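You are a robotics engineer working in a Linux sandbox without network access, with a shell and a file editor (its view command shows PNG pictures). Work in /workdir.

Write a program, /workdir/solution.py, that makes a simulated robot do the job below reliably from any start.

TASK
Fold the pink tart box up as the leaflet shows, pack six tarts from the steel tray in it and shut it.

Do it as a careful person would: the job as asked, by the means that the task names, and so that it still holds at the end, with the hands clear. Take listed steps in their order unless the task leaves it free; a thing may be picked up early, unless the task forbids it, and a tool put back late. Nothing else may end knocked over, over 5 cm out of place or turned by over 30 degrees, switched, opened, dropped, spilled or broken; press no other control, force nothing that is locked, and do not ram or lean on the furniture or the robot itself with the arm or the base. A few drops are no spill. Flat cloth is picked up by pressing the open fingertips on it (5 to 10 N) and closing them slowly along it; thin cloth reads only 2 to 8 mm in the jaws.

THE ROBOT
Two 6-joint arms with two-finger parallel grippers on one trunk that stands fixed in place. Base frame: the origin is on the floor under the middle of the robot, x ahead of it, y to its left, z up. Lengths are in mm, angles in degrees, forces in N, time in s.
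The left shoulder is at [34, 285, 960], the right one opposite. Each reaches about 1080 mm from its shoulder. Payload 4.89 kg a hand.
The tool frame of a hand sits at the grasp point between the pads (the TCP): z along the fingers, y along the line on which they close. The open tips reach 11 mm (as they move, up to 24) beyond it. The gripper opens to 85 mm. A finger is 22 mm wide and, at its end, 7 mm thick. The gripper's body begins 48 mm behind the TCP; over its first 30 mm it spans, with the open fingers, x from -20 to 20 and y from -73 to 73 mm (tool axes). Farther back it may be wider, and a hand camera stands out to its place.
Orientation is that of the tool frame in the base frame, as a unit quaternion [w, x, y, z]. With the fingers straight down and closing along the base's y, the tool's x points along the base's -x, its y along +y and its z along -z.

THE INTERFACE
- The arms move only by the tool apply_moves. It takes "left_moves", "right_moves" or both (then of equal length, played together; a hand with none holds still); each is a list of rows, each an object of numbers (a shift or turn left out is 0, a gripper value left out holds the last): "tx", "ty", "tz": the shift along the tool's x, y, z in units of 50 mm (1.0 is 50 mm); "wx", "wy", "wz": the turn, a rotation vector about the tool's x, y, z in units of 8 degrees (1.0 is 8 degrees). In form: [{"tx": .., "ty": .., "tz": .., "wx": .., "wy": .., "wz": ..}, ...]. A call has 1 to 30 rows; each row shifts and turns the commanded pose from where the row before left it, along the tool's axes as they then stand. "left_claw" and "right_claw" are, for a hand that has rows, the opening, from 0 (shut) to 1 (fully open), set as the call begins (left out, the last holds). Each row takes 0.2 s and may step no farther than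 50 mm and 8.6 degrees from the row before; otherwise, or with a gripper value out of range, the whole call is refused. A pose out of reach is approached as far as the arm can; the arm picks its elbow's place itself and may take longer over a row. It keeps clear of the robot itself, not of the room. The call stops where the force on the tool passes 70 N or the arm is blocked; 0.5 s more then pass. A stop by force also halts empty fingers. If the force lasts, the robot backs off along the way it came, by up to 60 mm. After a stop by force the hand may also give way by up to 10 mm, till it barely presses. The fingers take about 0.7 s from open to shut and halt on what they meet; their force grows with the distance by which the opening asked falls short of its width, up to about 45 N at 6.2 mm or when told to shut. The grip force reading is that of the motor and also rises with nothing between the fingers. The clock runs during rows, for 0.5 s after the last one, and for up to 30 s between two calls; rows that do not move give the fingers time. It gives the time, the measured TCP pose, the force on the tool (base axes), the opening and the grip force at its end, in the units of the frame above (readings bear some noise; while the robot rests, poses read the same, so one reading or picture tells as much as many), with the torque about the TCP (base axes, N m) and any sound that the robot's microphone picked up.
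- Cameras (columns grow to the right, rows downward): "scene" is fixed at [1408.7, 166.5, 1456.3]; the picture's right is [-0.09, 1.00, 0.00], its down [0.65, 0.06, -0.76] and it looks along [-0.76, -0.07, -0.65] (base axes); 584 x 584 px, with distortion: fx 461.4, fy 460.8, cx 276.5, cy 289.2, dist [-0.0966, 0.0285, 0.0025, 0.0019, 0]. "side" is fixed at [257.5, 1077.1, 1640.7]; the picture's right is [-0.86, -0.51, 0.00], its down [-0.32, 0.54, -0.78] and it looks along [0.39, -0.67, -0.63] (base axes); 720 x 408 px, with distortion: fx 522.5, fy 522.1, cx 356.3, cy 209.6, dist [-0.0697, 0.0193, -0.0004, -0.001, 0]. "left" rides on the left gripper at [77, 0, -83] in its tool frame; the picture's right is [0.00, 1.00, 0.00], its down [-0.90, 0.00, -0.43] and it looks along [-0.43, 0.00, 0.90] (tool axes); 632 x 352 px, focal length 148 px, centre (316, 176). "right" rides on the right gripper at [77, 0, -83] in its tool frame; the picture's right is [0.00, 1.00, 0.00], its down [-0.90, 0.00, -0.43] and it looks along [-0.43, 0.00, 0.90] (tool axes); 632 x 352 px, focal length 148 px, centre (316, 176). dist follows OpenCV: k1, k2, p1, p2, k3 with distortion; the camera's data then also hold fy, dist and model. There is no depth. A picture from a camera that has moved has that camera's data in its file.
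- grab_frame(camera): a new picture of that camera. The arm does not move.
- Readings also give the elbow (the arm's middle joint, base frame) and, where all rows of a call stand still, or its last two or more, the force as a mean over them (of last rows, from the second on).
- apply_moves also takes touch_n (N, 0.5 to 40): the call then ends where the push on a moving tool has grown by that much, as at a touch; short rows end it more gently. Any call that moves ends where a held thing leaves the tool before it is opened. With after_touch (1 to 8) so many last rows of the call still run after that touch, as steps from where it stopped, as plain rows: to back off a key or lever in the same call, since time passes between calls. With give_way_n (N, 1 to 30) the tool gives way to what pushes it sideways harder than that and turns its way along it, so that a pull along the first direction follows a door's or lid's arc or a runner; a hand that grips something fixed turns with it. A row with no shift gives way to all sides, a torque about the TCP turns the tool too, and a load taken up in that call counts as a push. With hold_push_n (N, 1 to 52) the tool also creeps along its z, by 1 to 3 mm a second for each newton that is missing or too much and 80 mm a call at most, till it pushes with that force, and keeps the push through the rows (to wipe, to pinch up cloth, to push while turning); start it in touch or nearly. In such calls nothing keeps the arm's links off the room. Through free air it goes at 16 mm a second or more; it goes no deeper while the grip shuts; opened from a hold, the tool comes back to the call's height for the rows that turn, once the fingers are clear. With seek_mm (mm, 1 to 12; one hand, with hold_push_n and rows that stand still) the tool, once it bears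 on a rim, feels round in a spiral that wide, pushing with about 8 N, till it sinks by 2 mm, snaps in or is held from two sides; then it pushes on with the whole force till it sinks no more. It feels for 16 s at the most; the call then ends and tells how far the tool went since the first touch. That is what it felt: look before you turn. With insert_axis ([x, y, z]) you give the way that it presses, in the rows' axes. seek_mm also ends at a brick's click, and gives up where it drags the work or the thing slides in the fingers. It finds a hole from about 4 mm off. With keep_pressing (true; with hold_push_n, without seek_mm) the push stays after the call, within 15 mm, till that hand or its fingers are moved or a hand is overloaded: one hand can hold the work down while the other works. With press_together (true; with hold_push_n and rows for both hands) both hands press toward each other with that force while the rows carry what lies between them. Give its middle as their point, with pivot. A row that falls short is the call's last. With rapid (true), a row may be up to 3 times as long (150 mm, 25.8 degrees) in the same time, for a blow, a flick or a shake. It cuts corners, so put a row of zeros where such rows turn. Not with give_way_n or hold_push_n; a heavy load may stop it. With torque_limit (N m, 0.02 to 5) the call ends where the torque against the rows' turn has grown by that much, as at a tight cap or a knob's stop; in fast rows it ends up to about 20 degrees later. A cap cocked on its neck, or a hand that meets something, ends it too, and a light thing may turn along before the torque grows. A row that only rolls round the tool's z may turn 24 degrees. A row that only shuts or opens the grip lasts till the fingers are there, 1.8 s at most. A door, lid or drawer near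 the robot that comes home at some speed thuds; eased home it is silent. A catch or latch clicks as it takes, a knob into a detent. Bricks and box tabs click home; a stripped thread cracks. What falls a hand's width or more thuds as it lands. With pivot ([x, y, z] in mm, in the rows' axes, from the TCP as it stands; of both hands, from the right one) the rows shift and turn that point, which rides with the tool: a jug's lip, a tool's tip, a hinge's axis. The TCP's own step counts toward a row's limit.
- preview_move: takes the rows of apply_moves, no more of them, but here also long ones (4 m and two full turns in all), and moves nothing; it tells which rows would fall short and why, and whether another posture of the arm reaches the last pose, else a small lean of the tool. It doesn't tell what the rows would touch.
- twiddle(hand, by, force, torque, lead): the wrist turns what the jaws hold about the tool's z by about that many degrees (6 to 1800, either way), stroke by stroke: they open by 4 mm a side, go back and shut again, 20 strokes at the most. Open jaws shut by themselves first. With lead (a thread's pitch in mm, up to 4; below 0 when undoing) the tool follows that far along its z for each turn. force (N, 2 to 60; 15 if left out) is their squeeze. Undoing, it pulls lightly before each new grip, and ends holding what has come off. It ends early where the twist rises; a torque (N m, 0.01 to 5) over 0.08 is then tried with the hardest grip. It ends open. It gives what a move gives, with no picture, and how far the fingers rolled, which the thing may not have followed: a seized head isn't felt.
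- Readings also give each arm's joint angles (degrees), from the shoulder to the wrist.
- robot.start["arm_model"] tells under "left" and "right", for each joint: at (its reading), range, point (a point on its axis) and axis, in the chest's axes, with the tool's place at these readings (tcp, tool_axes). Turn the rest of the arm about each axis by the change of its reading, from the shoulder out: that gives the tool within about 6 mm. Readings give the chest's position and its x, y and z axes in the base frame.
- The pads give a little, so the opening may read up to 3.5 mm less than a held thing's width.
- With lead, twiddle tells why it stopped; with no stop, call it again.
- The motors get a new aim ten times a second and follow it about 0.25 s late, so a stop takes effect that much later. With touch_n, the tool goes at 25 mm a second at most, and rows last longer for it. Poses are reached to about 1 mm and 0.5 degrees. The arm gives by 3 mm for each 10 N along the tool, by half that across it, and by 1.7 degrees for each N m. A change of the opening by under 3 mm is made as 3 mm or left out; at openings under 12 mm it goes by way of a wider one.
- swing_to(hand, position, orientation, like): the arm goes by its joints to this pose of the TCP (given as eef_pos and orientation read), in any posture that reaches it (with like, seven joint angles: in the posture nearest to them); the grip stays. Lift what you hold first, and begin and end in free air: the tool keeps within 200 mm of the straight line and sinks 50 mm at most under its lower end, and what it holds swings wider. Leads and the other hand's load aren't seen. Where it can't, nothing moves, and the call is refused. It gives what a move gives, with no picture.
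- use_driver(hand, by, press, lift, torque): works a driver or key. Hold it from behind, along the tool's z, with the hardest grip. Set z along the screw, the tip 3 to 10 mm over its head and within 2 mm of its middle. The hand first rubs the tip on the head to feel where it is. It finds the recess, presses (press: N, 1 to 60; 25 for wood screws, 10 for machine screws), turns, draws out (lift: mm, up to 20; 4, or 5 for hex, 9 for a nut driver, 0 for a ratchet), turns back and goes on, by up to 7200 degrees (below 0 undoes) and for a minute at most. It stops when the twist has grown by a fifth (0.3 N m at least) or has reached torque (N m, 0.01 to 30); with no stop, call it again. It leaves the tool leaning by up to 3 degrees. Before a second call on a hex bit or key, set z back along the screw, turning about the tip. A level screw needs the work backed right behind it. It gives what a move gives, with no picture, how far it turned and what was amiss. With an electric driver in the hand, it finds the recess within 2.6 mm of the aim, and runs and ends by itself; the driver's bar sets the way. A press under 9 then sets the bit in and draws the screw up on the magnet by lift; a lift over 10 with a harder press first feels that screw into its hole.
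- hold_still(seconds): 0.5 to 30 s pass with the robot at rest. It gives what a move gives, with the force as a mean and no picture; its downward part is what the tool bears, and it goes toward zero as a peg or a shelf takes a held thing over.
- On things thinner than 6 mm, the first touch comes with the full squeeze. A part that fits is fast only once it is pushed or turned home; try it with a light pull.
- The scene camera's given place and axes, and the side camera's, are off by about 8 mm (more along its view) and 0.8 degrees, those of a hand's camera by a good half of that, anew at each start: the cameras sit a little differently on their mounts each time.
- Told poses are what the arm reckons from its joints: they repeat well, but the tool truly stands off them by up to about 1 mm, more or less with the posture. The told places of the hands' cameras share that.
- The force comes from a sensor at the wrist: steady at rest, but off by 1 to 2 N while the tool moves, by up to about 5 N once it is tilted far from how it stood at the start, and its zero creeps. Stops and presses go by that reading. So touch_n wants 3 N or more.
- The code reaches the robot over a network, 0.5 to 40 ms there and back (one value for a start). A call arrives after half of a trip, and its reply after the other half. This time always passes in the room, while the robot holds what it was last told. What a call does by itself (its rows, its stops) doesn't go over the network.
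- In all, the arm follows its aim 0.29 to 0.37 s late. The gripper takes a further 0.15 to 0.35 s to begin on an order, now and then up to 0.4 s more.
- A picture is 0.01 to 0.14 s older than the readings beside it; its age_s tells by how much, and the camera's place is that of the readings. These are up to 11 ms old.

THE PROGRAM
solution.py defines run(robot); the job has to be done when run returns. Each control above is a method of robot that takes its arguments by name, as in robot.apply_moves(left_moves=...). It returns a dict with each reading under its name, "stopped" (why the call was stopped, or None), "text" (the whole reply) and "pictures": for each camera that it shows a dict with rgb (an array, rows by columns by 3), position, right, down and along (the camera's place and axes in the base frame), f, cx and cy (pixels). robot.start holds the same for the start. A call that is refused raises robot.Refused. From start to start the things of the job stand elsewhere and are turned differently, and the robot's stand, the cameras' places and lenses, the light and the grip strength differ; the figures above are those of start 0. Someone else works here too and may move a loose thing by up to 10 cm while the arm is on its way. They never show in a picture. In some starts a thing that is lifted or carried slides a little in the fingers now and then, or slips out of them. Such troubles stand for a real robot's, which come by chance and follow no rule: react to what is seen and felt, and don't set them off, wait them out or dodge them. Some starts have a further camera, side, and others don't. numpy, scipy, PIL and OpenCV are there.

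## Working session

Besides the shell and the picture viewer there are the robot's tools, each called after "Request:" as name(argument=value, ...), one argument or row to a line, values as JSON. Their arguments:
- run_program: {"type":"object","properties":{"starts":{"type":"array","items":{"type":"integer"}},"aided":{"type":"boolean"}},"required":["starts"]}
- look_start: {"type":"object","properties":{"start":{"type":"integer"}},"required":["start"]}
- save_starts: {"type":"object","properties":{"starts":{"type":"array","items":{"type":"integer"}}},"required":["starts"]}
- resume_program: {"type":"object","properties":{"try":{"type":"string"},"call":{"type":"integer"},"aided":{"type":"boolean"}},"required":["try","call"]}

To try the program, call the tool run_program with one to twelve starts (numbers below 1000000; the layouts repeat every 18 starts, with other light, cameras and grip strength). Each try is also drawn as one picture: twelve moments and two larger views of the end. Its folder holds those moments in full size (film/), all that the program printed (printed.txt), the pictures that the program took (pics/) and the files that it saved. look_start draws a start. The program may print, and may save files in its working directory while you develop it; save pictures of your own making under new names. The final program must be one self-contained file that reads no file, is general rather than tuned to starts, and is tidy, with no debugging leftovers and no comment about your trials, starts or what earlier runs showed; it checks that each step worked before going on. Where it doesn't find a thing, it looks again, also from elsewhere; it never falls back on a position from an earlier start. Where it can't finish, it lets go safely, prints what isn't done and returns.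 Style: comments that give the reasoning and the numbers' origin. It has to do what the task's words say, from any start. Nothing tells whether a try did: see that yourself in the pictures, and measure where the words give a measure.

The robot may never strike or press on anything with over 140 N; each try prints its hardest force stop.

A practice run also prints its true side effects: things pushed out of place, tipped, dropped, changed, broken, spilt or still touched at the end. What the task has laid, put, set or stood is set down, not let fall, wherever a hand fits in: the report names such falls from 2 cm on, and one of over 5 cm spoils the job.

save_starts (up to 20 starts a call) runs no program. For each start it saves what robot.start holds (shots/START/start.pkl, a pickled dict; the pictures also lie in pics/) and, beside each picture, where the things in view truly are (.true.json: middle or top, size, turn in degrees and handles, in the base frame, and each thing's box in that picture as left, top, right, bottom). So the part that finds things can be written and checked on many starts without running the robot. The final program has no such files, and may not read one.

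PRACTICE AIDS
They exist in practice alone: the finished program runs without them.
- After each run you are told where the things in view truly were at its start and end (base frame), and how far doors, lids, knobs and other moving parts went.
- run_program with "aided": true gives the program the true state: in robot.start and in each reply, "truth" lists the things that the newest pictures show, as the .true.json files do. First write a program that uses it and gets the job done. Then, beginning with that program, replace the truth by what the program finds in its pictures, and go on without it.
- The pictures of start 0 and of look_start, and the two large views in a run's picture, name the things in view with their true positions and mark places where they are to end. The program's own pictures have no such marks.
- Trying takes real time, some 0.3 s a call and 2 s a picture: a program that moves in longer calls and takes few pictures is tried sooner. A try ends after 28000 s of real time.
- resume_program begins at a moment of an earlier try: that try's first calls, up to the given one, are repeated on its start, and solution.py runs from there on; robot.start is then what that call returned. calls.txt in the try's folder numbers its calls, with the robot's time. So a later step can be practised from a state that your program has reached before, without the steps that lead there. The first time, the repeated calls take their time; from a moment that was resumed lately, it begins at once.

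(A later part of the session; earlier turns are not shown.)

View /workdir/v/a.png

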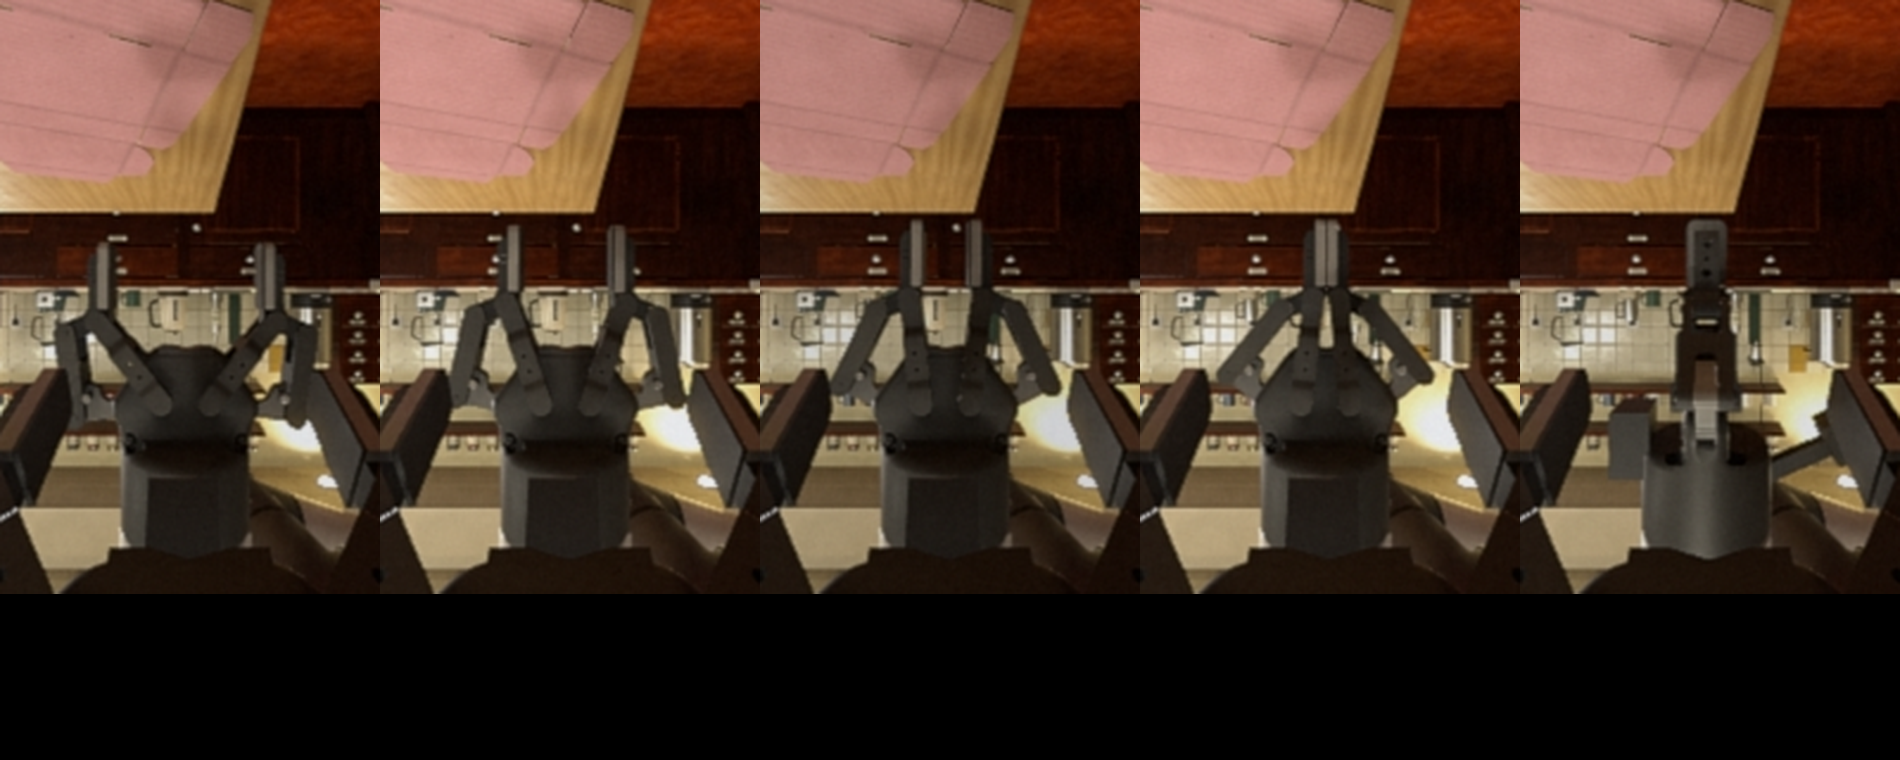

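View /workdir/runs/004_start0/film.png

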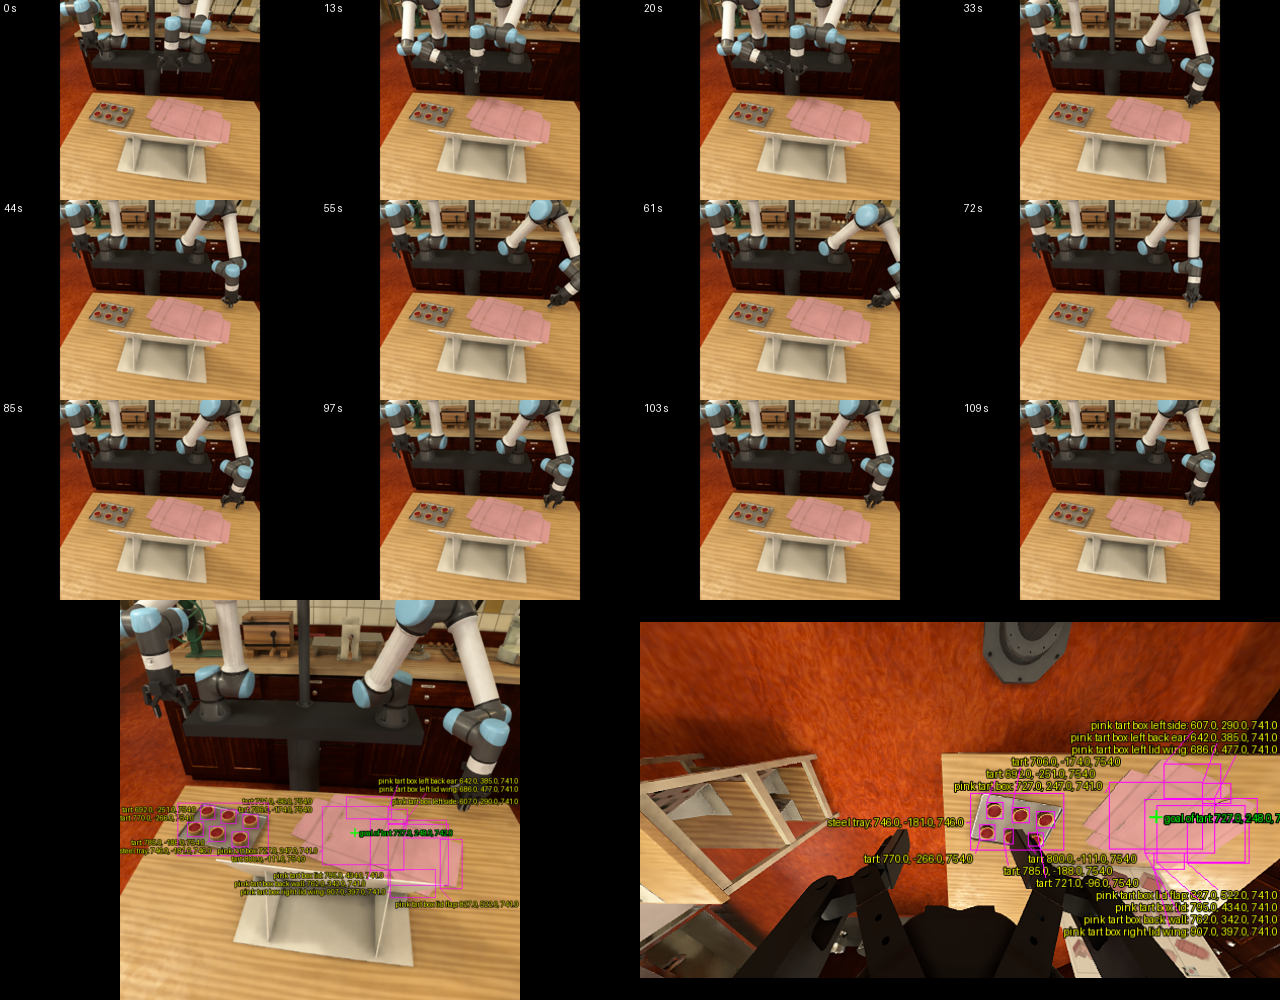

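```bash
cd /workdir; cat > lib.py <<'EOF'
import numpy as np, cv2, time
from scipy.spatial.transform import Rotation as Rot
np.set_printoptions(precision=1,suppress=True,linewidth=200)
DOWN=np.diag([-1.,1,-1])
HANDS=('left','right')
def rot(ax,deg):
    v={'x':[1,0,0],'y':[0,1,0],'z':[0,0,1]}[ax] if isinstance(ax,str) else ax
    return Rot.from_rotvec(np.radians(deg)*np.array(v,float)/np.linalg.norm(v)).as_matrix()
def quat_R(q): return Rot.from_quat([q[1],q[2],q[3],q[0]]).as_matrix()
def sind(a): return np.sin(np.radians(a))
def cosd(a): return np.cos(np.radians(a))
def reach(w): return np.interp(w,[0,8.8,21,42.4,64.3,85],[24,24.3,24,22.2,17.7,11])
class Rig:
    def __init__(self,robot):
        self.robot=robot; self.now=robot.start; self.aim={}
        for h in HANDS: self.sync(h)
        self.B=(np.zeros(3),np.eye(3)); self.tr={}
        self.note(robot.start)
    def note(self,r):
        for t in r.get('truth',[]): self.tr[t['name'].replace('pink tart box ','')]=t
        self.last=r.get('truth',[])
    def pose(self,h): return np.array(self.now[h+'_eef_pos']),quat_R(self.now[h+'_orientation'])
    def sync(self,h): self.aim[h]=self.pose(h)
    def force(self,h): return self.B[1].T@np.array(self.now[h+'_contact_force'])
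    def truebox(self):
        b=self.tr['pink tart box']; self.B=(np.array([b['centre'][0],b['centre'][1],740.]),rot('z',b['yaw']))
    def at(self,p,R,off=(0,0,24)):
        o,Q=self.B; return o+Q@(np.array(p,float)-R@np.array(off,float)),Q@R
    def tip(self,h,off=(0,0,24)):
        p,R=self.pose(h); o,Q=self.B; return Q.T@(p+R@np.array(off,float)-o)
    def move(self,left=None,right=None,step=40,turn=8,wait=0,**kw):
        paths={h:(w if isinstance(w,list) else [w]) for h,w in (('left',left),('right',right)) if w is not None}
        n=max(map(len,paths.values()))
        rows={h:[] for h in paths}; ends={h:[] for h in paths}; cur={h:self.aim[h] for h in paths}
        for k in range(n):
            tgt={h:w[min(k,len(w)-1)] for h,w in paths.items()}
            rv={h:Rot.from_matrix(cur[h][1].T@tgt[h][1]).as_rotvec() for h in paths}
            m=max(1,int(np.ceil(max(max(np.linalg.norm(tgt[h][0]-cur[h][0])/step,np.degrees(np.linalg.norm(rv[h]))/turn) for h in paths)-1e-6)))
            for h in paths:
                p,R=cur[h]; d=(tgt[h][0]-p)/m
                for j in range(m):
                    t=R.T@d/50; w=np.degrees(rv[h])/m/8
                    rows[h].append(dict(zip(('tx','ty','tz','wx','wy','wz'),map(float,np.r_[t,w]))))
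                    R=R@Rot.from_rotvec(rv[h]/m).as_matrix(); p=p+d; ends[h].append((p,R))
                cur[h]=(p,R)
        for h in paths: rows[h]+=[{}]*wait; ends[h]+=[cur[h]]*wait
        total=len(next(iter(rows.values())))
        for k in range(0,total,30):
            self.now=self.robot.apply_moves(**{h+'_moves':rows[h][k:k+30] for h in paths},**kw); self.note(self.now)
            msg=self.now['text'].split('clock')[0].strip()
            if msg and 'as much as was asked' not in msg: print('!!',self.now['clock'],msg[:300])
            if self.now['stopped'] or 'stopped' in msg:
                for h in paths: self.sync(h)
                return False
            for h in paths: self.aim[h]=ends[h][k:k+30][-1]
        return True
    def go(self,h,path,claw=None,**kw):
        if claw is not None: kw[h+'_claw']=claw
        return self.move(**{h:path},**kw)
    def shift(self,h,d,**kw):
        p,R=self.aim[h]; return self.go(h,(p+self.B[1]@np.array(d,float),R),**kw)
    def snap(self,*cams):
        for c in cams: r=self.robot.grab_frame(camera=c); self.note(r)
        return r['pictures'][c]
    def log(self,tag,*hs):
        short=lambda n:''.join(w[0].upper() if w in('left','right') else w[:2] for w in n.replace('pink tart box ','').split())
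        b=self.tr['pink tart box']
        print(tag,self.now['clock'],*[f"{h[0]}:{self.tip(h)} F{self.force(h)} w{self.now[h+'_gripper_width']}" for h in hs],
              ' '.join(f"{short(t['name'])}={t['now']:.0f}" for t in self.last if 'now' in t and abs(t['now'])>0.5),'|',b['centre'],b['yaw'],b['tilt'])
EOF
cat > e.py <<'EOF'
def run(robot):
    r=Rig(robot); r.truebox()
    RR=rot('x',40)@DOWN; RL=rot('z',0)@DOWN
    RR=rot('x',40)@rot('z',90)@DOWN
    r.move(left=r.at([-165,40,120],RL),right=r.at([0,-40,120],RR),left_claw=0,right_claw=0)
    r.move(left=r.at([-172,40,8],RL),right=r.at([0,-40,20],RR)); r.log('over','left','right')
    r.shift('right',[0,0,-30],step=2,touch_n=4); r.shift('right',[0,0,-5],step=2); r.log('pin','right')
    r.shift('left',[0,0,-15],step=2,touch_n=3); r.log('table','left')
    r.shift('left',[0,0,.5]); r.log('up','left')
    r.shift('left',[15,0,0],step=1,touch_n=3); r.log('edge','left','right')
    r.shift('left',[1,0,0],step=1); r.log('edge','left','right')
    p=r.tip('left'); p0=r.aim['left'][0]
    L=53
    def arc(a): return (p0+r.B[1]@np.array([L*(1-cosd(a)),0,L*sind(a)]),r.aim['left'][1])
    for a in (2,5,10,20,30,40,50,60):
        r.go('left',arc(a),step=2,wait=2); r.log(f'a{a}','left')
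        if a in (10,60): r.snap('side')
    def free(x,z): return r.at([x-11,40,z],RL)
    for x,z in ((-102,35),(-150,35),(-90,30),(-150,30),(-80,25),(-150,25)):
        r.go('left',free(x,z),step=5,wait=3); r.log(f'x{x}','left')
    r.snap('side')
    for k in range(3): r.note(robot.hold_still(seconds=10)); r.log('wait')
EOF
cat lib.py e.py > solution.py
```

```text
(no output)
```

Request:
run_program(
  starts=[9],
  aided=true,
)

```text
start 9: the program ran to its end; ended at 83 s after 28 calls; force stops 0; side effects: tart box is still touched; picture: runs/005_start9/film.png
truly, at the start (base frame, mm): pink tart box middle [780.0, 136.0, 741.0], turned -10.0 degrees; tart middle [772.0, -214.0, 754.0], turned 85.0 degrees; pink tart box inside top [780.0, 138.0, 742.0], turned -10.0 degrees; tart middle [750.0, -138.0, 754.0], turned 131.0 degrees; tart middle [673.0, -160.0, 754.0], turned 108.0 degrees; tart middle [795.0, -290.0, 754.0], turned 39.0 degrees; tart middle [696.0, -236.0, 754.0], turned 62.0 degrees; tart middle [718.0, -312.0, 754.0], turned 16.0 degrees; pink tart box left front ear middle [637.0, 58.0, 741.0], turned to -0.0 degrees (shut 90.0, open 0.0); pink tart box left side middle [654.0, 158.0, 741.0], turned to 0.0 degrees (shut 90.0, open 0.0); pink tart box left back ear middle [672.0, 258.0, 741.0], turned to 0.0 degrees (shut 90.0, open 0.0); pink tart box front wall middle [762.0, 36.0, 741.0], turned to -0.0 degrees (shut 90.0, open 0.0); pink tart box wall top middle [757.0, 7.0, 741.0], turned to -0.0 degrees (shut 90.0, open 0.0); steel tray middle [734.0, -225.0, 746.0], turned 16.0 degrees; pink tart box inner wall middle [752.0, -21.0, 741.0], turned to -0.0 degrees (shut 90.0, open 0.0); pink tart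 box back wall middle [798.0, 237.0, 741.0], turned to -0.0 degrees (shut 90.0, open 0.0)
truly, at the end (base frame, mm): pink tart box middle [783.0, 135.0, 741.0], turned -10.0 degrees; tart middle [772.0, -214.0, 754.0], turned 85.0 degrees; pink tart box inside top [783.0, 137.0, 743.0], turned -10.0 degrees; tart middle [750.0, -138.0, 754.0], turned 131.0 degrees; tart middle [673.0, -160.0, 754.0], turned 108.0 degrees; tart middle [795.0, -290.0, 754.0], turned 39.0 degrees; tart middle [696.0, -236.0, 754.0], turned 62.0 degrees; tart middle [718.0, -312.0, 754.0], turned 16.0 degrees; pink tart box front wall middle [765.0, 35.0, 741.0], turned to -0.0 degrees (shut 90.0, open 0.0); pink tart box left side middle [657.0, 158.0, 741.0], turned to -0.0 degrees (shut 90.0, open 0.0); pink tart box wall top middle [759.0, 6.0, 741.0], turned to -0.0 degrees (shut 90.0, open 0.0); pink tart box left back ear middle [675.0, 258.0, 741.0], turned to 0.0 degrees (shut 90.0, open 0.0); pink tart box inner wall middle [754.0, -22.0, 741.0], turned to 0.0 degrees (shut 90.0, open 0.0); pink tart box left front ear middle [639.0, 57.0, 741.0], turned to 0.0 degrees (shut 90.0, open 0.0); pink tart box right front ear middle [890.0, 12.0, 741.0], turned to 0.0 degrees (shut 90.0, open 0.0); pink tart box right side middle [908.0, 113.0, 741.0], turned to -0.0 degrees (shut 90.0, open 0.0)
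truly, parts that move: pink tart box left front ear turns from 90 (shut) to 0 (open) degrees: -0 at the start, -0 to -0 on the way, 0 at the end; pink tart box left side turns from 90 (shut) to 0 (open) degrees: 0 at the start, 0 to 0 on the way, -0 at the end; pink tart box left back ear turns from 90 (shut) to 0 (open) degrees: 0 at the start, 0 to 0 on the way, 0 at the end; pink tart box front wall turns from 90 (shut) to 0 (open) degrees: -0 at the start, -0 to -0 on the way, -0 at the end; pink tart box wall top turns from 90 (shut) to 0 (open) degrees: -0 at the start, -0 to -0 on the way, -0 at the end; pink tart box inner wall turns from 90 (shut) to 0 (open) degrees: -0 at the start, -0 to -0 on the way, 0 at the end; pink tart box back wall turns from 90 (shut) to 0 (open) degrees: -0 at the start, -0 to -0 on the way, 0 at the end; pink tart box right front ear turns from 90 (shut) to 0 (open) degrees: -0 at the start, -0 to -0 on the way, 0 at the end
over 4.9 l:[-171.9   39.9    7.6] F[-0.2  0.7  0.4] w0.0 r:[  0.1 -40.1  20.6] F[ 0.7 -0.5  1.8] w0.0  | [780.0, 136.0, 741.0] -10.0 0
pin 8.4 r:[  0.1 -40.2   8.7] F[-1.3 -0.8 11.1] w0.0  | [780.0, 136.0, 741.0] -10.0 0
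table 10.3 l:[-172.6   39.7   -0.4] F[ 0.4 -0.1  1.7] w0.0  | [780.0, 136.0, 741.0] -10.0 0
up 11.2 l:[-172.6   39.7   -0.4] F[ 0.  -0.1  1.5] w0.0  | [780.0, 136.0, 741.0] -10.0 0
edge 13.9 l:[-163.6   40.2   -0.5] F[-0.7  0.2  1.1] w0.0 r:[  0.2 -40.5   9.1] F[ 0.4 -0.1  1.8] w0.0  | [782.0, 135.0, 741.0] -10.0 0
edge 14.7 l:[-162.2   40.    -0.3] F[-0.5  0.3  0.8] w0.0 r:[  0.3 -40.4   9.1] F[ 0.3 -0.5  1.7] w0.0  | [783.0, 135.0, 741.0] -10.0 0
a2 16.0 l:[-162.4   40.     1.7] F[-0.3  0.2  0.5] w0.0  | [783.0, 135.0, 741.0] -10.0 0
a5 17.5 l:[-162.4   40.1    4.5] F[-0.5 -0.1  0.4] w0.0  | [783.0, 135.0, 741.0] -10.0 0
a10 19.1 l:[-162.2   40.1    8.4] F[-0.   0.2  0.3] w0.0  | [783.0, 135.0, 741.0] -10.0 0
a20 21.2 l:[-159.3   40.1   18.1] F[-1.1 -0.3  0. ] w0.0  | [783.0, 135.0, 741.0] -10.0 0
a30 23.3 l:[-155.1   40.2   26.5] F[-0.5  0.   0.2] w0.0  | [783.0, 135.0, 741.0] -10.0 0
a40 25.4 l:[-149.6   40.3   33.7] F[-0.8  0.2  0.8] w0.0  | [783.0, 135.0, 741.0] -10.0 0
a50 27.4 l:[-143.9   40.1   40.4] F[-1.4  0.5  0.2] w0.0  | [783.0, 135.0, 741.0] -10.0 0
a60 29.5 l:[-135.8   39.9   45.8] F[-1.   0.7  0. ] w0.0  | [783.0, 135.0, 741.0] -10.0 0
x-102 32.0 l:[-113.3   39.5   36. ] F[-0.8 -0.1  1.1] w0.0  | [783.0, 135.0, 741.0] -10.0 0
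x-150 35.3 l:[-161.    39.4   35.5] F[-0.3  0.2  0.1] w0.0  | [783.0, 135.0, 741.0] -10.0 0
x-90 39.1 l:[-101.5   39.5   30.6] F[-1.2  0.3  1. ] w0.0  | [783.0, 135.0, 741.0] -10.0 0
x-150 42.8 l:[-160.7   39.8   30.6] F[-0.5 -0.3  0.1] w0.0  | [783.0, 135.0, 741.0] -10.0 0
x-80 47.1 l:[-90.5  39.9  25.8] F[-1.1  0.2  0.5] w0.0  | [783.0, 135.0, 741.0] -10.0 0
x-150 51.1 l:[-160.5   39.7   26.1] F[-0.6  0.5  0.7] w0.0  | [783.0, 135.0, 741.0] -10.0 0
wait 51.1  | [783.0, 135.0, 741.0] -10.0 0
wait 51.1  | [783.0, 135.0, 741.0] -10.0 0
wait 51.1  | [783.0, 135.0, 741.0] -10.0 0
```

```bash
cd /workdir; python3 - <<'EOF'
s=open('e.py').read()
s=s.replace("r.shift('right',[0,0,-5],step=2); r.log('pin','right')","r.go('right',r.aim['right'],wait=5,hold_push_n=15,keep_pressing=True,insert_axis=list(map(float,r.aim['right'][1].T@[0,0,-1.]))); r.log('pin','right')")
s=s.replace("for k in range(3): r.note(robot.hold_still(seconds=10))","for k in range(2): r.note(robot.hold_still(seconds=10))")
open('e.py','w').write(s)
EOF
cat lib.py e.py > solution.py
```

```text
(no output)
```

Request:
run_program(
  starts=[9],
  aided=true,
)

```text
start 9: the program ran to its end; ended at 73 s after 27 calls; force stops 0; side effects: tart box is still touched; picture: runs/006_start9/film.png
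truly, at the start (base frame, mm): pink tart box middle [780.0, 136.0, 741.0], turned -10.0 degrees; tart middle [772.0, -214.0, 754.0], turned 85.0 degrees; pink tart box inside top [780.0, 138.0, 742.0], turned -10.0 degrees; tart middle [750.0, -138.0, 754.0], turned 131.0 degrees; tart middle [673.0, -160.0, 754.0], turned 108.0 degrees; tart middle [795.0, -290.0, 754.0], turned 39.0 degrees; tart middle [696.0, -236.0, 754.0], turned 62.0 degrees; tart middle [718.0, -312.0, 754.0], turned 16.0 degrees; pink tart box left front ear middle [637.0, 58.0, 741.0], turned to -0.0 degrees (shut 90.0, open 0.0); pink tart box left side middle [654.0, 158.0, 741.0], turned to 0.0 degrees (shut 90.0, open 0.0); pink tart box left back ear middle [672.0, 258.0, 741.0], turned to 0.0 degrees (shut 90.0, open 0.0); pink tart box front wall middle [762.0, 36.0, 741.0], turned to -0.0 degrees (shut 90.0, open 0.0); pink tart box wall top middle [757.0, 7.0, 741.0], turned to -0.0 degrees (shut 90.0, open 0.0); steel tray middle [734.0, -225.0, 746.0], turned 16.0 degrees; pink tart box inner wall middle [752.0, -21.0, 741.0], turned to -0.0 degrees (shut 90.0, open 0.0); pink tart box back wall middle [798.0, 237.0, 741.0], turned to -0.0 degrees (shut 90.0, open 0.0)
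truly, at the end (base frame, mm): pink tart box middle [780.0, 136.0, 741.0], turned -10.0 degrees; tart middle [772.0, -214.0, 754.0], turned 85.0 degrees; pink tart box inside top [781.0, 138.0, 742.0], turned -10.0 degrees; tart middle [750.0, -138.0, 754.0], turned 131.0 degrees; tart middle [673.0, -160.0, 754.0], turned 108.0 degrees; tart middle [795.0, -290.0, 754.0], turned 39.0 degrees; tart middle [696.0, -236.0, 754.0], turned 62.0 degrees; tart middle [718.0, -312.0, 754.0], turned 16.0 degrees; pink tart box front wall middle [763.0, 36.0, 741.0], turned to 0.0 degrees (shut 90.0, open 0.0); pink tart box left side middle [655.0, 159.0, 742.0], turned to 1.2 degrees (shut 90.0, open 0.0); pink tart box wall top middle [757.0, 7.0, 741.0], turned to -0.0 degrees (shut 90.0, open 0.0); pink tart box left back ear middle [673.0, 258.0, 742.0], turned to 0.0 degrees (shut 90.0, open 0.0); pink tart box inner wall middle [752.0, -21.0, 741.0], turned to -0.0 degrees (shut 90.0, open 0.0); pink tart box right front ear middle [888.0, 13.0, 741.0], turned to 0.0 degrees (shut 90.0, open 0.0); pink tart box left front ear middle [637.0, 58.0, 742.0], turned to 0.0 degrees (shut 90.0, open 0.0); pink tart box right side middle [906.0, 114.0, 741.0], turned to 0.0 degrees (shut 90.0, open 0.0)
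truly, parts that move: pink tart box left front ear turns from 90 (shut) to 0 (open) degrees: -0 at the start, -0 to -0 on the way, 0 at the end; pink tart box left side turns from 90 (shut) to 0 (open) degrees: 0 at the start, 0 to 1.8 on the way, 1.2 at the end; pink tart box left back ear turns from 90 (shut) to 0 (open) degrees: 0 at the start, 0 to 0 on the way, 0 at the end; pink tart box front wall turns from 90 (shut) to 0 (open) degrees: -0 at the start, -0 to -0 on the way, 0 at the end; pink tart box wall top turns from 90 (shut) to 0 (open) degrees: -0 at the start, -0 to -0 on the way, -0 at the end; pink tart box inner wall turns from 90 (shut) to 0 (open) degrees: -0 at the start, -0 to -0 on the way, -0 at the end; pink tart box back wall turns from 90 (shut) to 0 (open) degrees: -0 at the start, -0 to -0 on the way, 0 at the end; pink tart box right front ear turns from 90 (shut) to 0 (open) degrees: -0 at the start, -0 to -0 on the way, 0 at the end
over 4.9 l:[-171.9   39.9    7.6] F[-0.2  0.7  0.4] w0.0 r:[  0.1 -40.1  20.6] F[ 0.7 -0.5  1.8] w0.0  | [780.0, 136.0, 741.0] -10.0 0
pin 9.0 r:[  0.  -40.1   8.7] F[-2.5 -1.4 14.8] w0.0  | [780.0, 136.0, 741.0] -10.0 0
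table 10.9 l:[-172.7   40.2   -0.5] F[-0.5  0.6  0.1] w0.0  | [780.0, 136.0, 741.0] -10.0 0
up 11.8 l:[-172.    39.7   -0.1] F[-0.5  0.7  0.6] w0.0  | [780.0, 136.0, 741.0] -10.0 0
edge 14.4 l:[-165.2   40.     0.4] F[-0.9  0.1  1.3] w0.0 r:[  0.3 -40.2   8.6] F[-1.5 -1.6 14.7] w0.0  | [780.0, 136.0, 741.0] -10.0 0
edge 15.2 l:[-164.7   40.1   -0.1] F[-3.4  0.2  1.7] w0.0 r:[  0.3 -40.2   8.6] F[-1.7 -1.4 14.4] w0.0  | [780.0, 136.0, 741.0] -10.0 0
a2 16.5 l:[-164.8   40.1    1.4] F[-3.3  0.7 -0.4] w0.0 Lsi=2 | [780.0, 136.0, 741.0] -10.0 0
a5 18.0 l:[-163.5   40.2    4.5] F[-0.7 -0.1  0. ] w0.0 Lsi=1 | [780.0, 136.0, 741.0] -10.0 0
a10 19.6 l:[-163.1   39.9    9.4] F[-0.9  0.   0.2] w0.0 Lsi=1 | [780.0, 136.0, 741.0] -10.0 0
a20 21.7 l:[-161.1   40.5   18.3] F[-1.4  0.5 -0.6] w0.0 Lsi=1 | [780.0, 136.0, 741.0] -10.0 0
a30 23.8 l:[-157.    40.2   26.9] F[-0.9  0.5  0.3] w0.0 Lsi=1 | [780.0, 136.0, 741.0] -10.0 0
a40 25.9 l:[-151.2   40.2   34. ] F[-0.7 -0.3  0.3] w0.0 Lsi=1 | [780.0, 136.0, 741.0] -10.0 0
a50 27.9 l:[-144.9   40.3   40.7] F[-1.1  0.5  0. ] w0.0 Lsi=1 | [780.0, 136.0, 741.0] -10.0 0
a60 30.0 l:[-137.3   40.2   46.4] F[-1.   0.2  0.3] w0.0 Lsi=1 | [780.0, 136.0, 741.0] -10.0 0
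x-102 32.5 l:[-112.7   40.1   34.8] F[-0.2  0.3  0.7] w0.0 Lsi=1 | [780.0, 136.0, 741.0] -10.0 0
x-150 35.8 l:[-160.8   40.2   34.9] F[0.2 0.  1. ] w0.0 Lsi=1 | [780.0, 136.0, 741.0] -10.0 0
x-90 39.6 l:[-100.5   40.4   29.5] F[-1.1  0.1 -0.2] w0.0 Lsi=1 | [780.0, 136.0, 741.0] -10.0 0
x-150 43.3 l:[-160.1   40.3   29.8] F[-0.2  0.4  0.7] w0.0 Lsi=1 | [780.0, 136.0, 741.0] -10.0 0
x-80 47.5 l:[-90.6  40.1  24.7] F[-0.7  0.1  0.6] w0.0 Lsi=1 | [780.0, 136.0, 741.0] -10.0 0
x-150 51.6 l:[-160.3   40.2   25.3] F[0.2 0.1 0.9] w0.0 Lsi=1 | [780.0, 136.0, 741.0] -10.0 0
wait 51.6 Lsi=1 | [780.0, 136.0, 741.0] -10.0 0
wait 51.6 Lsi=1 | [780.0, 136.0, 741.0] -10.0 0
```

```bash
cd /workdir; cat > e.py <<'EOF'
def run(robot):
    r=Rig(robot); r.truebox()
    RL=rot('z',0)@DOWN
    RR=rot('x',40)@rot('z',90)@DOWN
    r.move(left=r.at([-165,40,120],RL),right=r.at([0,-40,120],RR),left_claw=0,right_claw=0)
    r.move(left=r.at([-172,40,8],RL),right=r.at([0,-40,20],RR))
    r.shift('right',[0,0,-30],step=2,touch_n=4); r.go('right',r.aim['right'],wait=5,hold_push_n=25,keep_pressing=True,insert_axis=list(map(float,r.aim['right'][1].T@[0,0,-1.]))); r.log('pin','right')
    def trial(R,half,pre,tag):
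        r.go('left',r.at([-162-half,40,30],R))
        r.go('left',r.at([-162-half,40,6],R))
        r.shift('left',[0,0,-15],step=2,touch_n=3)
        r.shift('left',[15,0,0],step=1,touch_n=3); r.log(tag+' edge','left')
        r.shift('left',[pre,0,0],step=1,wait=2); r.log('pre','left')
        p0=r.aim['left'][0]; L=53
        def arc(a): return (p0+r.B[1]@np.array([L*(1-cosd(a)),0,L*sind(a)]),r.aim['left'][1])
        for a in (2,4,7,12,20):
            r.go('left',arc(a),step=1,wait=2); r.log(f' a{a}','left')
        r.go('left',[r.at([-175,40,20],R),r.at([-175,40,50],R),r.at([-140,40,50],R)]); r.log(' free')
        r.go('left',r.at([-140,40,1],R),step=5); r.go('left',r.at([-140,40,30],R)); r.log(' flat')
    trial(RL,11,3,'narrow')
    trial(rot('z',90)@DOWN,7,3,'back')
    trial(rot('y',-10)@DOWN,11,3,'narrow-10')
EOF
cat lib.py e.py > solution.py
```

```text
(no output)
```

Request:
run_program(
  starts=[9],
  aided=true,
)

```text
start 9: the program ran to its end; ended at 75 s after 43 calls; force stops 0; side effects: tart box is still touched; picture: runs/007_start9/film.png
truly, at the start (base frame, mm): pink tart box middle [780.0, 136.0, 741.0], turned -10.0 degrees; tart middle [772.0, -214.0, 754.0], turned 85.0 degrees; pink tart box inside top [780.0, 138.0, 742.0], turned -10.0 degrees; tart middle [750.0, -138.0, 754.0], turned 131.0 degrees; tart middle [673.0, -160.0, 754.0], turned 108.0 degrees; tart middle [795.0, -290.0, 754.0], turned 39.0 degrees; tart middle [696.0, -236.0, 754.0], turned 62.0 degrees; tart middle [718.0, -312.0, 754.0], turned 16.0 degrees; pink tart box left front ear middle [637.0, 58.0, 741.0], turned to -0.0 degrees (shut 90.0, open 0.0); pink tart box left side middle [654.0, 158.0, 741.0], turned to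 0.0 degrees (shut 90.0, open 0.0); pink tart box left back ear middle [672.0, 258.0, 741.0], turned to 0.0 degrees (shut 90.0, open 0.0); pink tart box front wall middle [762.0, 36.0, 741.0], turned to -0.0 degrees (shut 90.0, open 0.0); pink tart box wall top middle [757.0, 7.0, 741.0], turned to -0.0 degrees (shut 90.0, open 0.0); steel tray middle [734.0, -225.0, 746.0], turned 16.0 degrees; pink tart box inner wall middle [752.0, -21.0, 741.0], turned to -0.0 degrees (shut 90.0, open 0.0); pink tart box back wall middle [798.0, 237.0, 741.0], turned to -0.0 degrees (shut 90.0, open 0.0)
truly, at the end (base frame, mm): pink tart box middle [781.0, 136.0, 741.0], turned -10.0 degrees; tart middle [772.0, -214.0, 754.0], turned 85.0 degrees; pink tart box inside top [781.0, 138.0, 742.0], turned -10.0 degrees; tart middle [750.0, -138.0, 754.0], turned 131.0 degrees; tart middle [673.0, -160.0, 754.0], turned 108.0 degrees; tart middle [795.0, -290.0, 754.0], turned 39.0 degrees; tart middle [696.0, -236.0, 754.0], turned 62.0 degrees; tart middle [718.0, -312.0, 754.0], turned 16.0 degrees; pink tart box front wall middle [763.0, 36.0, 741.0], turned to 0.0 degrees (shut 90.0, open 0.0); pink tart box left side middle [655.0, 159.0, 741.0], turned to -0.0 degrees (shut 90.0, open 0.0); pink tart box wall top middle [758.0, 7.0, 741.0], turned to -0.0 degrees (shut 90.0, open 0.0); pink tart box left back ear middle [673.0, 258.0, 741.0], turned to 0.0 degrees (shut 90.0, open 0.0); pink tart box inner wall middle [753.0, -21.0, 741.0], turned to -0.0 degrees (shut 90.0, open 0.0); pink tart box right front ear middle [888.0, 14.0, 741.0], turned to 0.0 degrees (shut 90.0, open 0.0); pink tart box left front ear middle [637.0, 58.0, 741.0], turned to 0.0 degrees (shut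 90.0, open 0.0); pink tart box right side middle [906.0, 114.0, 741.0], turned to 0.0 degrees (shut 90.0, open 0.0)
truly, parts that move: pink tart box left front ear turns from 90 (shut) to 0 (open) degrees: -0 at the start, -0 to -0 on the way, 0 at the end; pink tart box left side turns from 90 (shut) to 0 (open) degrees: 0 at the start, 0 to 0 on the way, -0 at the end; pink tart box left back ear turns from 90 (shut) to 0 (open) degrees: 0 at the start, 0 to 0 on the way, 0 at the end; pink tart box front wall turns from 90 (shut) to 0 (open) degrees: -0 at the start, -0 to -0 on the way, 0 at the end; pink tart box wall top turns from 90 (shut) to 0 (open) degrees: -0 at the start, -0 to -0 on the way, -0 at the end; pink tart box inner wall turns from 90 (shut) to 0 (open) degrees: -0 at the start, -0 to -0 on the way, -0 at the end; pink tart box back wall turns from 90 (shut) to 0 (open) degrees: -0 at the start, -0 to -0 on the way, -0 at the end; pink tart box right front ear turns from 90 (shut) to 0 (open) degrees: -0 at the start, -0 to -0 on the way, 0 at the end
pin 9.0 r:[  0.1 -40.2   8.6] F[-5.1 -2.6 25.6] w0.0  | [780.0, 136.0, 741.0] -10.0 0
narrow edge 14.4 l:[-172.    40.    -0.4] F[-0.3  0.9  2.5] w0.0  | [780.0, 136.0, 741.0] -10.0 0
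pre 16.1 l:[-169.2   40.     0. ] F[-0.7 -0.5  1. ] w0.0  | [780.0, 136.0, 741.0] -10.0 0
 a2 17.5 l:[-168.9   40.     2. ] F[-1.  -0.3  0.3] w0.0  | [780.0, 136.0, 741.0] -10.0 0
 a4 19.0 l:[-168.8   40.7    3.2] F[-0.5 -0.3  0.4] w0.0  | [780.0, 136.0, 741.0] -10.0 0
 a7 20.7 l:[-168.6   40.1    5.8] F[-1.4  0.3  0.3] w0.0  | [780.0, 136.0, 741.0] -10.0 0
 a12 22.7 l:[-167.4   39.9   10.7] F[-0.7 -0.   0.2] w0.0  | [780.0, 136.0, 741.0] -10.0 0
 a20 25.4 l:[-165.1   39.9   17.2] F[-1.   0.2  0.2] w0.0  | [780.0, 136.0, 741.0] -10.0 0
 free 26.7  | [780.0, 136.0, 741.0] -10.0 0
 flat 30.2  | [780.0, 136.0, 741.0] -10.0 0
back edge 37.2 l:[-166.8   39.8   -0.1] F[-0.7  1.1  1.1] w0.0  | [780.0, 136.0, 741.0] -10.0 0
pre 38.9 l:[-163.5   39.9    0. ] F[-0.6  0.8  0.7] w0.0  | [780.0, 136.0, 741.0] -10.0 0
 a2 40.3 l:[-163.4   40.7    1.5] F[-0.5 -0.3  1. ] w0.0  | [780.0, 136.0, 741.0] -10.0 0
 a4 41.8 l:[-163.    40.     2.9] F[-0.9  0.3  0.5] w0.0  | [780.0, 136.0, 741.0] -10.0 0
 a7 43.5 l:[-163.4   40.3    5.7] F[-0.2  0.7 -0.1] w0.0  | [780.0, 136.0, 741.0] -10.0 0
 a12 45.5 l:[-162.1   40.    10.1] F[-1.1 -0.3  0.3] w0.0  | [780.0, 136.0, 741.0] -10.0 0
 a20 48.2 l:[-159.2   40.5   17.5] F[-0.9 -0.4  0.2] w0.0  | [780.0, 136.0, 741.0] -10.0 0
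 free 49.6  | [780.0, 136.0, 741.0] -10.0 0
 flat 53.1  | [780.0, 136.0, 741.0] -10.0 0
narrow-10 edge 59.6 l:[-171.9   39.9    1.6] F[-0.2 -0.2  1.6] w0.0  | [781.0, 136.0, 741.0] -10.0 0
pre 61.3 l:[-168.9   40.3    1.2] F[-1.1 -0.1  2.3] w0.0  | [781.0, 136.0, 741.0] -10.0 0
 a2 62.7 l:[-168.7   40.     2.9] F[-0.  -0.4  1.4] w0.0  | [781.0, 136.0, 741.0] -10.0 0
 a4 64.2 l:[-168.4   40.8    4.7] F[ 0.3 -0.   1.3] w0.0  | [781.0, 136.0, 741.0] -10.0 0
 a7 65.8 l:[-168.3   39.9    7.4] F[-0.5  0.1  1.3] w0.0  | [781.0, 136.0, 741.0] -10.0 0
 a12 67.9 l:[-168.1   40.3   12.4] F[-0.3  0.   0. ] w0.0  | [781.0, 136.0, 741.0] -10.0 0
 a20 70.6 l:[-165.4   40.5   19.3] F[-0.6 -0.5  0.4] w0.0  | [781.0, 136.0, 741.0] -10.0 0
 free 72.0  | [781.0, 136.0, 741.0] -10.0 0
 flat 75.5  | [781.0, 136.0, 741.0] -10.0 0
```

```bash
cd /workdir; python3 - <<'EOF'
s=open('e.py').read()
s=s.replace("r.shift('left',[15,0,0],step=1,touch_n=3); r.log(tag+' edge','left')","r.shift('left',[8,0,0],step=2); r.log(tag+' edge','left')")
s=s.replace("for a in (2,4,7,12,20):","for a in (3,7,20):")
s=s.replace("trial(rot('y',-10)@DOWN,11,3,'narrow-10')","trial(rot('y',-10)@DOWN,11,3,'narrow-10'); trial(rot('y',10)@DOWN,11,3,'narrow+10')")
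open('e.py','w').write(s)
EOF
cat lib.py e.py > solution.py
```

```text
(no output)
```

Request:
run_program(
  starts=[9],
  aided=true,
)

```text
start 9: the program ran to its end; ended at 88 s after 48 calls; force stops 0; side effects: tart box is still touched; picture: runs/008_start9/film.png
truly, at the start (base frame, mm): pink tart box middle [780.0, 136.0, 741.0], turned -10.0 degrees; tart middle [772.0, -214.0, 754.0], turned 85.0 degrees; pink tart box inside top [780.0, 138.0, 742.0], turned -10.0 degrees; tart middle [750.0, -138.0, 754.0], turned 131.0 degrees; tart middle [673.0, -160.0, 754.0], turned 108.0 degrees; tart middle [795.0, -290.0, 754.0], turned 39.0 degrees; tart middle [696.0, -236.0, 754.0], turned 62.0 degrees; tart middle [718.0, -312.0, 754.0], turned 16.0 degrees; pink tart box left front ear middle [637.0, 58.0, 741.0], turned to -0.0 degrees (shut 90.0, open 0.0); pink tart box left side middle [654.0, 158.0, 741.0], turned to 0.0 degrees (shut 90.0, open 0.0); pink tart box left back ear middle [672.0, 258.0, 741.0], turned to 0.0 degrees (shut 90.0, open 0.0); pink tart box front wall middle [762.0, 36.0, 741.0], turned to -0.0 degrees (shut 90.0, open 0.0); pink tart box wall top middle [757.0, 7.0, 741.0], turned to -0.0 degrees (shut 90.0, open 0.0); steel tray middle [734.0, -225.0, 746.0], turned 16.0 degrees; pink tart box inner wall middle [752.0, -21.0, 741.0], turned to -0.0 degrees (shut 90.0, open 0.0); pink tart box back wall middle [798.0, 237.0, 741.0], turned to -0.0 degrees (shut 90.0, open 0.0)
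truly, at the end (base frame, mm): pink tart box middle [782.0, 136.0, 741.0], turned -10.0 degrees; tart middle [772.0, -214.0, 754.0], turned 85.0 degrees; pink tart box inside top [782.0, 138.0, 742.0], turned -10.0 degrees; tart middle [750.0, -138.0, 754.0], turned 131.0 degrees; tart middle [673.0, -160.0, 754.0], turned 108.0 degrees; tart middle [795.0, -290.0, 754.0], turned 39.0 degrees; tart middle [696.0, -236.0, 754.0], turned 62.0 degrees; tart middle [718.0, -312.0, 754.0], turned 16.0 degrees; pink tart box front wall middle [763.0, 36.0, 741.0], turned to 0.0 degrees (shut 90.0, open 0.0); pink tart box left side middle [656.0, 159.0, 741.0], turned to -0.0 degrees (shut 90.0, open 0.0); pink tart box wall top middle [758.0, 7.0, 741.0], turned to -0.0 degrees (shut 90.0, open 0.0); pink tart box left back ear middle [675.0, 259.0, 741.0], turned to 0.0 degrees (shut 90.0, open 0.0); pink tart box inner wall middle [753.0, -21.0, 741.0], turned to -0.0 degrees (shut 90.0, open 0.0); pink tart box right front ear middle [889.0, 13.0, 741.0], turned to 0.0 degrees (shut 90.0, open 0.0); pink tart box left front ear middle [638.0, 59.0, 741.0], turned to 0.0 degrees (shut 90.0, open 0.0); pink tart box right side middle [907.0, 113.0, 741.0], turned to 0.0 degrees (shut 90.0, open 0.0)
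truly, parts that move: pink tart box left front ear turns from 90 (shut) to 0 (open) degrees: -0 at the start, -0 to -0 on the way, 0 at the end; pink tart box left side turns from 90 (shut) to 0 (open) degrees: 0 at the start, 0 to 6 on the way, -0 at the end; pink tart box left back ear turns from 90 (shut) to 0 (open) degrees: 0 at the start, 0 to 0 on the way, 0 at the end; pink tart box front wall turns from 90 (shut) to 0 (open) degrees: -0 at the start, -0 to -0 on the way, 0 at the end; pink tart box wall top turns from 90 (shut) to 0 (open) degrees: -0 at the start, -0 to -0 on the way, -0 at the end; pink tart box inner wall turns from 90 (shut) to 0 (open) degrees: -0 at the start, -0 to -0 on the way, -0 at the end; pink tart box back wall turns from 90 (shut) to 0 (open) degrees: -0 at the start, -0 to -0 on the way, -0 at the end; pink tart box right front ear turns from 90 (shut) to 0 (open) degrees: -0 at the start, -0 to -0 on the way, 0 at the end
pin 9.0 r:[  0.1 -40.2   8.6] F[-4.  -2.4 24. ] w0.0  | [780.0, 136.0, 741.0] -10.0 0
narrow edge 14.7 l:[-165.6   40.3   -0.4] F[-2.3  0.1  2.2] w0.0  | [780.0, 136.0, 741.0] -10.0 0
pre 16.4 l:[-164.5   40.4   -0.4] F[-7.5  0.3  3.4] w0.0  | [780.0, 136.0, 741.0] -10.0 0
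 a3 18.1 l:[-163.6   40.9    1.2] F[-6.3  2.1  0.1] w0.0 Lsi=2 | [781.0, 136.0, 741.0] -10.0 0
 a7 19.9 l:[-163.4   40.6    4.9] F[-5.8  0.8 -0.9] w0.0 Lsi=5 | [781.0, 136.0, 741.0] -10.0 0
 a20 23.4 l:[-159.    40.5   17.7] F[-0.4 -0.1  0.2] w0.0 Lsi=1 | [781.0, 136.0, 741.0] -10.0 0
 free 24.7 Lsi=1 | [781.0, 136.0, 741.0] -10.0 0
 flat 28.2  | [781.0, 136.0, 741.0] -10.0 0
back edge 35.2 l:[-160.6   40.4   -0.5] F[-1.9  0.4  2.4] w0.0  | [781.0, 136.0, 741.0] -10.0 0
pre 36.9 l:[-158.6   40.4   -0.3] F[-3.4 -0.5  1.6] w0.0  | [781.0, 136.0, 741.0] -10.0 0
 a3 38.6 l:[-158.2   40.5    1.7] F[-4.1  0.8  0. ] w0.0 Lsi=2 | [781.0, 136.0, 741.0] -10.0 0
 a7 40.4 l:[-157.9   40.6    4.9] F[-3.6 -0.1 -0.7] w0.0 Lsi=6 | [781.0, 136.0, 741.0] -10.0 0
 a20 43.9 l:[-155.3   40.4   17.6] F[-0.4  0.   0.1] w0.0  | [781.0, 136.0, 741.0] -10.0 0
 free 45.2  | [781.0, 136.0, 741.0] -10.0 0
 flat 48.7  | [781.0, 136.0, 741.0] -10.0 0
narrow-10 edge 55.6 l:[-164.7   40.     1.7] F[-0.8  1.   0.6] w0.0  | [781.0, 136.0, 741.0] -10.0 0
pre 57.3 l:[-161.7   40.4    1.2] F[-1.3  0.4  1.6] w0.0  | [781.0, 136.0, 741.0] -10.0 0
 a3 58.9 l:[-161.4   40.1    4.3] F[-0.8  0.1  0.8] w0.0  | [781.0, 136.0, 741.0] -10.0 0
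 a7 60.8 l:[-161.4   40.     8. ] F[-0.4 -0.5  0.6] w0.0  | [781.0, 136.0, 741.0] -10.0 0
 a20 64.3 l:[-158.2   40.    19.4] F[-0.2 -0.1  0.7] w0.0  | [781.0, 136.0, 741.0] -10.0 0
 free 65.5  | [781.0, 136.0, 741.0] -10.0 0
 flat 69.1  | [781.0, 136.0, 741.0] -10.0 0
narrow+10 edge 74.1 l:[-165.1   40.1    1.6] F[-2.5  0.1  2.4] w0.0  | [782.0, 136.0, 741.0] -10.0 0
pre 75.8 l:[-163.4   40.1    1.6] F[-5.7 -0.3  3.9] w0.0  | [782.0, 136.0, 741.0] -10.0 0
 a3 77.5 l:[-163.5   40.1    2.8] F[-6.6  0.1 -0.7] w0.0 Lsi=1 | [782.0, 136.0, 741.0] -10.0 0
 a7 79.3 l:[-163.    40.1    6.5] F[-6.7  0.7 -0.8] w0.0 Lsi=5 | [782.0, 136.0, 741.0] -10.0 0
 a20 82.8 l:[-158.2   40.6   19.4] F[-0.5  0.2 -0.8] w0.0  | [782.0, 136.0, 741.0] -10.0 0
 free 84.0  | [782.0, 136.0, 741.0] -10.0 0
 flat 87.6  | [782.0, 136.0, 741.0] -10.0 0
```

```bash
cd /workdir; cat > e.py <<'EOF'
def run(robot):
    r=Rig(robot); r.truebox()
    RL=rot('z',0)@DOWN
    RR=rot('x',40)@rot('z',90)@DOWN
    r.move(left=r.at([-165,40,120],RL),right=r.at([0,-40,120],RR),left_claw=0,right_claw=0)
    r.move(left=r.at([-172,40,8],RL),right=r.at([0,-40,20],RR))
    r.shift('right',[0,0,-30],step=2,touch_n=4); r.go('right',r.aim['right'],wait=5,hold_push_n=25,keep_pressing=True,insert_axis=list(map(float,r.aim['right'][1].T@[0,0,-1.]))); r.log('pin','right')
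    def trial(R,half,pre,tag,top,da,flat=True):
        r.go('left',r.at([-162-half,40,30],R))
        r.go('left',r.at([-162-half,40,6],R))
        r.shift('left',[0,0,-15],step=2,touch_n=3)
        r.shift('left',[8+pre,0,0],step=3); r.log(tag+' edge','left')
        p0=r.aim['left'][0]; L=53
        def arc(a): return (p0+r.B[1]@np.array([L*(1-cosd(a)),0,L*sind(a)]),r.aim['left'][1])
        r.go('left',[arc(a) for a in np.arange(da,top+1,da)]); r.log(f' a{top}','left')
        r.shift('left',[-30,0,0],wait=3); r.log(' free')
        if flat:
            r.go('left',[r.at([-175,40,60],R),r.at([-140,40,60],R)])
            r.go('left',r.at([-140,40,1],R),step=8); r.go('left',r.at([-140,40,30],R)); r.log(' flat')
    trial(RL,11,3,'narrow',15,5)
    trial(RL,11,3,'narrow',30,10)
    trial(rot('z',90)@DOWN,5,4,'back',30,10)
    trial(RL,11,3,'narrow',60,10,False)
    def free(x,z): return r.at([x-11,40,z],RL)
    r.go('left',free(-165,8))
    r.go('left',free(-150,12))
    for x,z in ((-115,30),(-150,30),(-102,35),(-150,35),(-90,30),(-150,30),(-80,25),(-150,25),(-70,20),(-150,20)):
        r.go('left',free(x,z),step=10,wait=2); r.log(f'x{x}','left')
    r.snap('side')
    for k in range(2): r.note(robot.hold_still(seconds=10)); r.log('wait')
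EOF
cat lib.py e.py > solution.py
```

```text
(no output)
```

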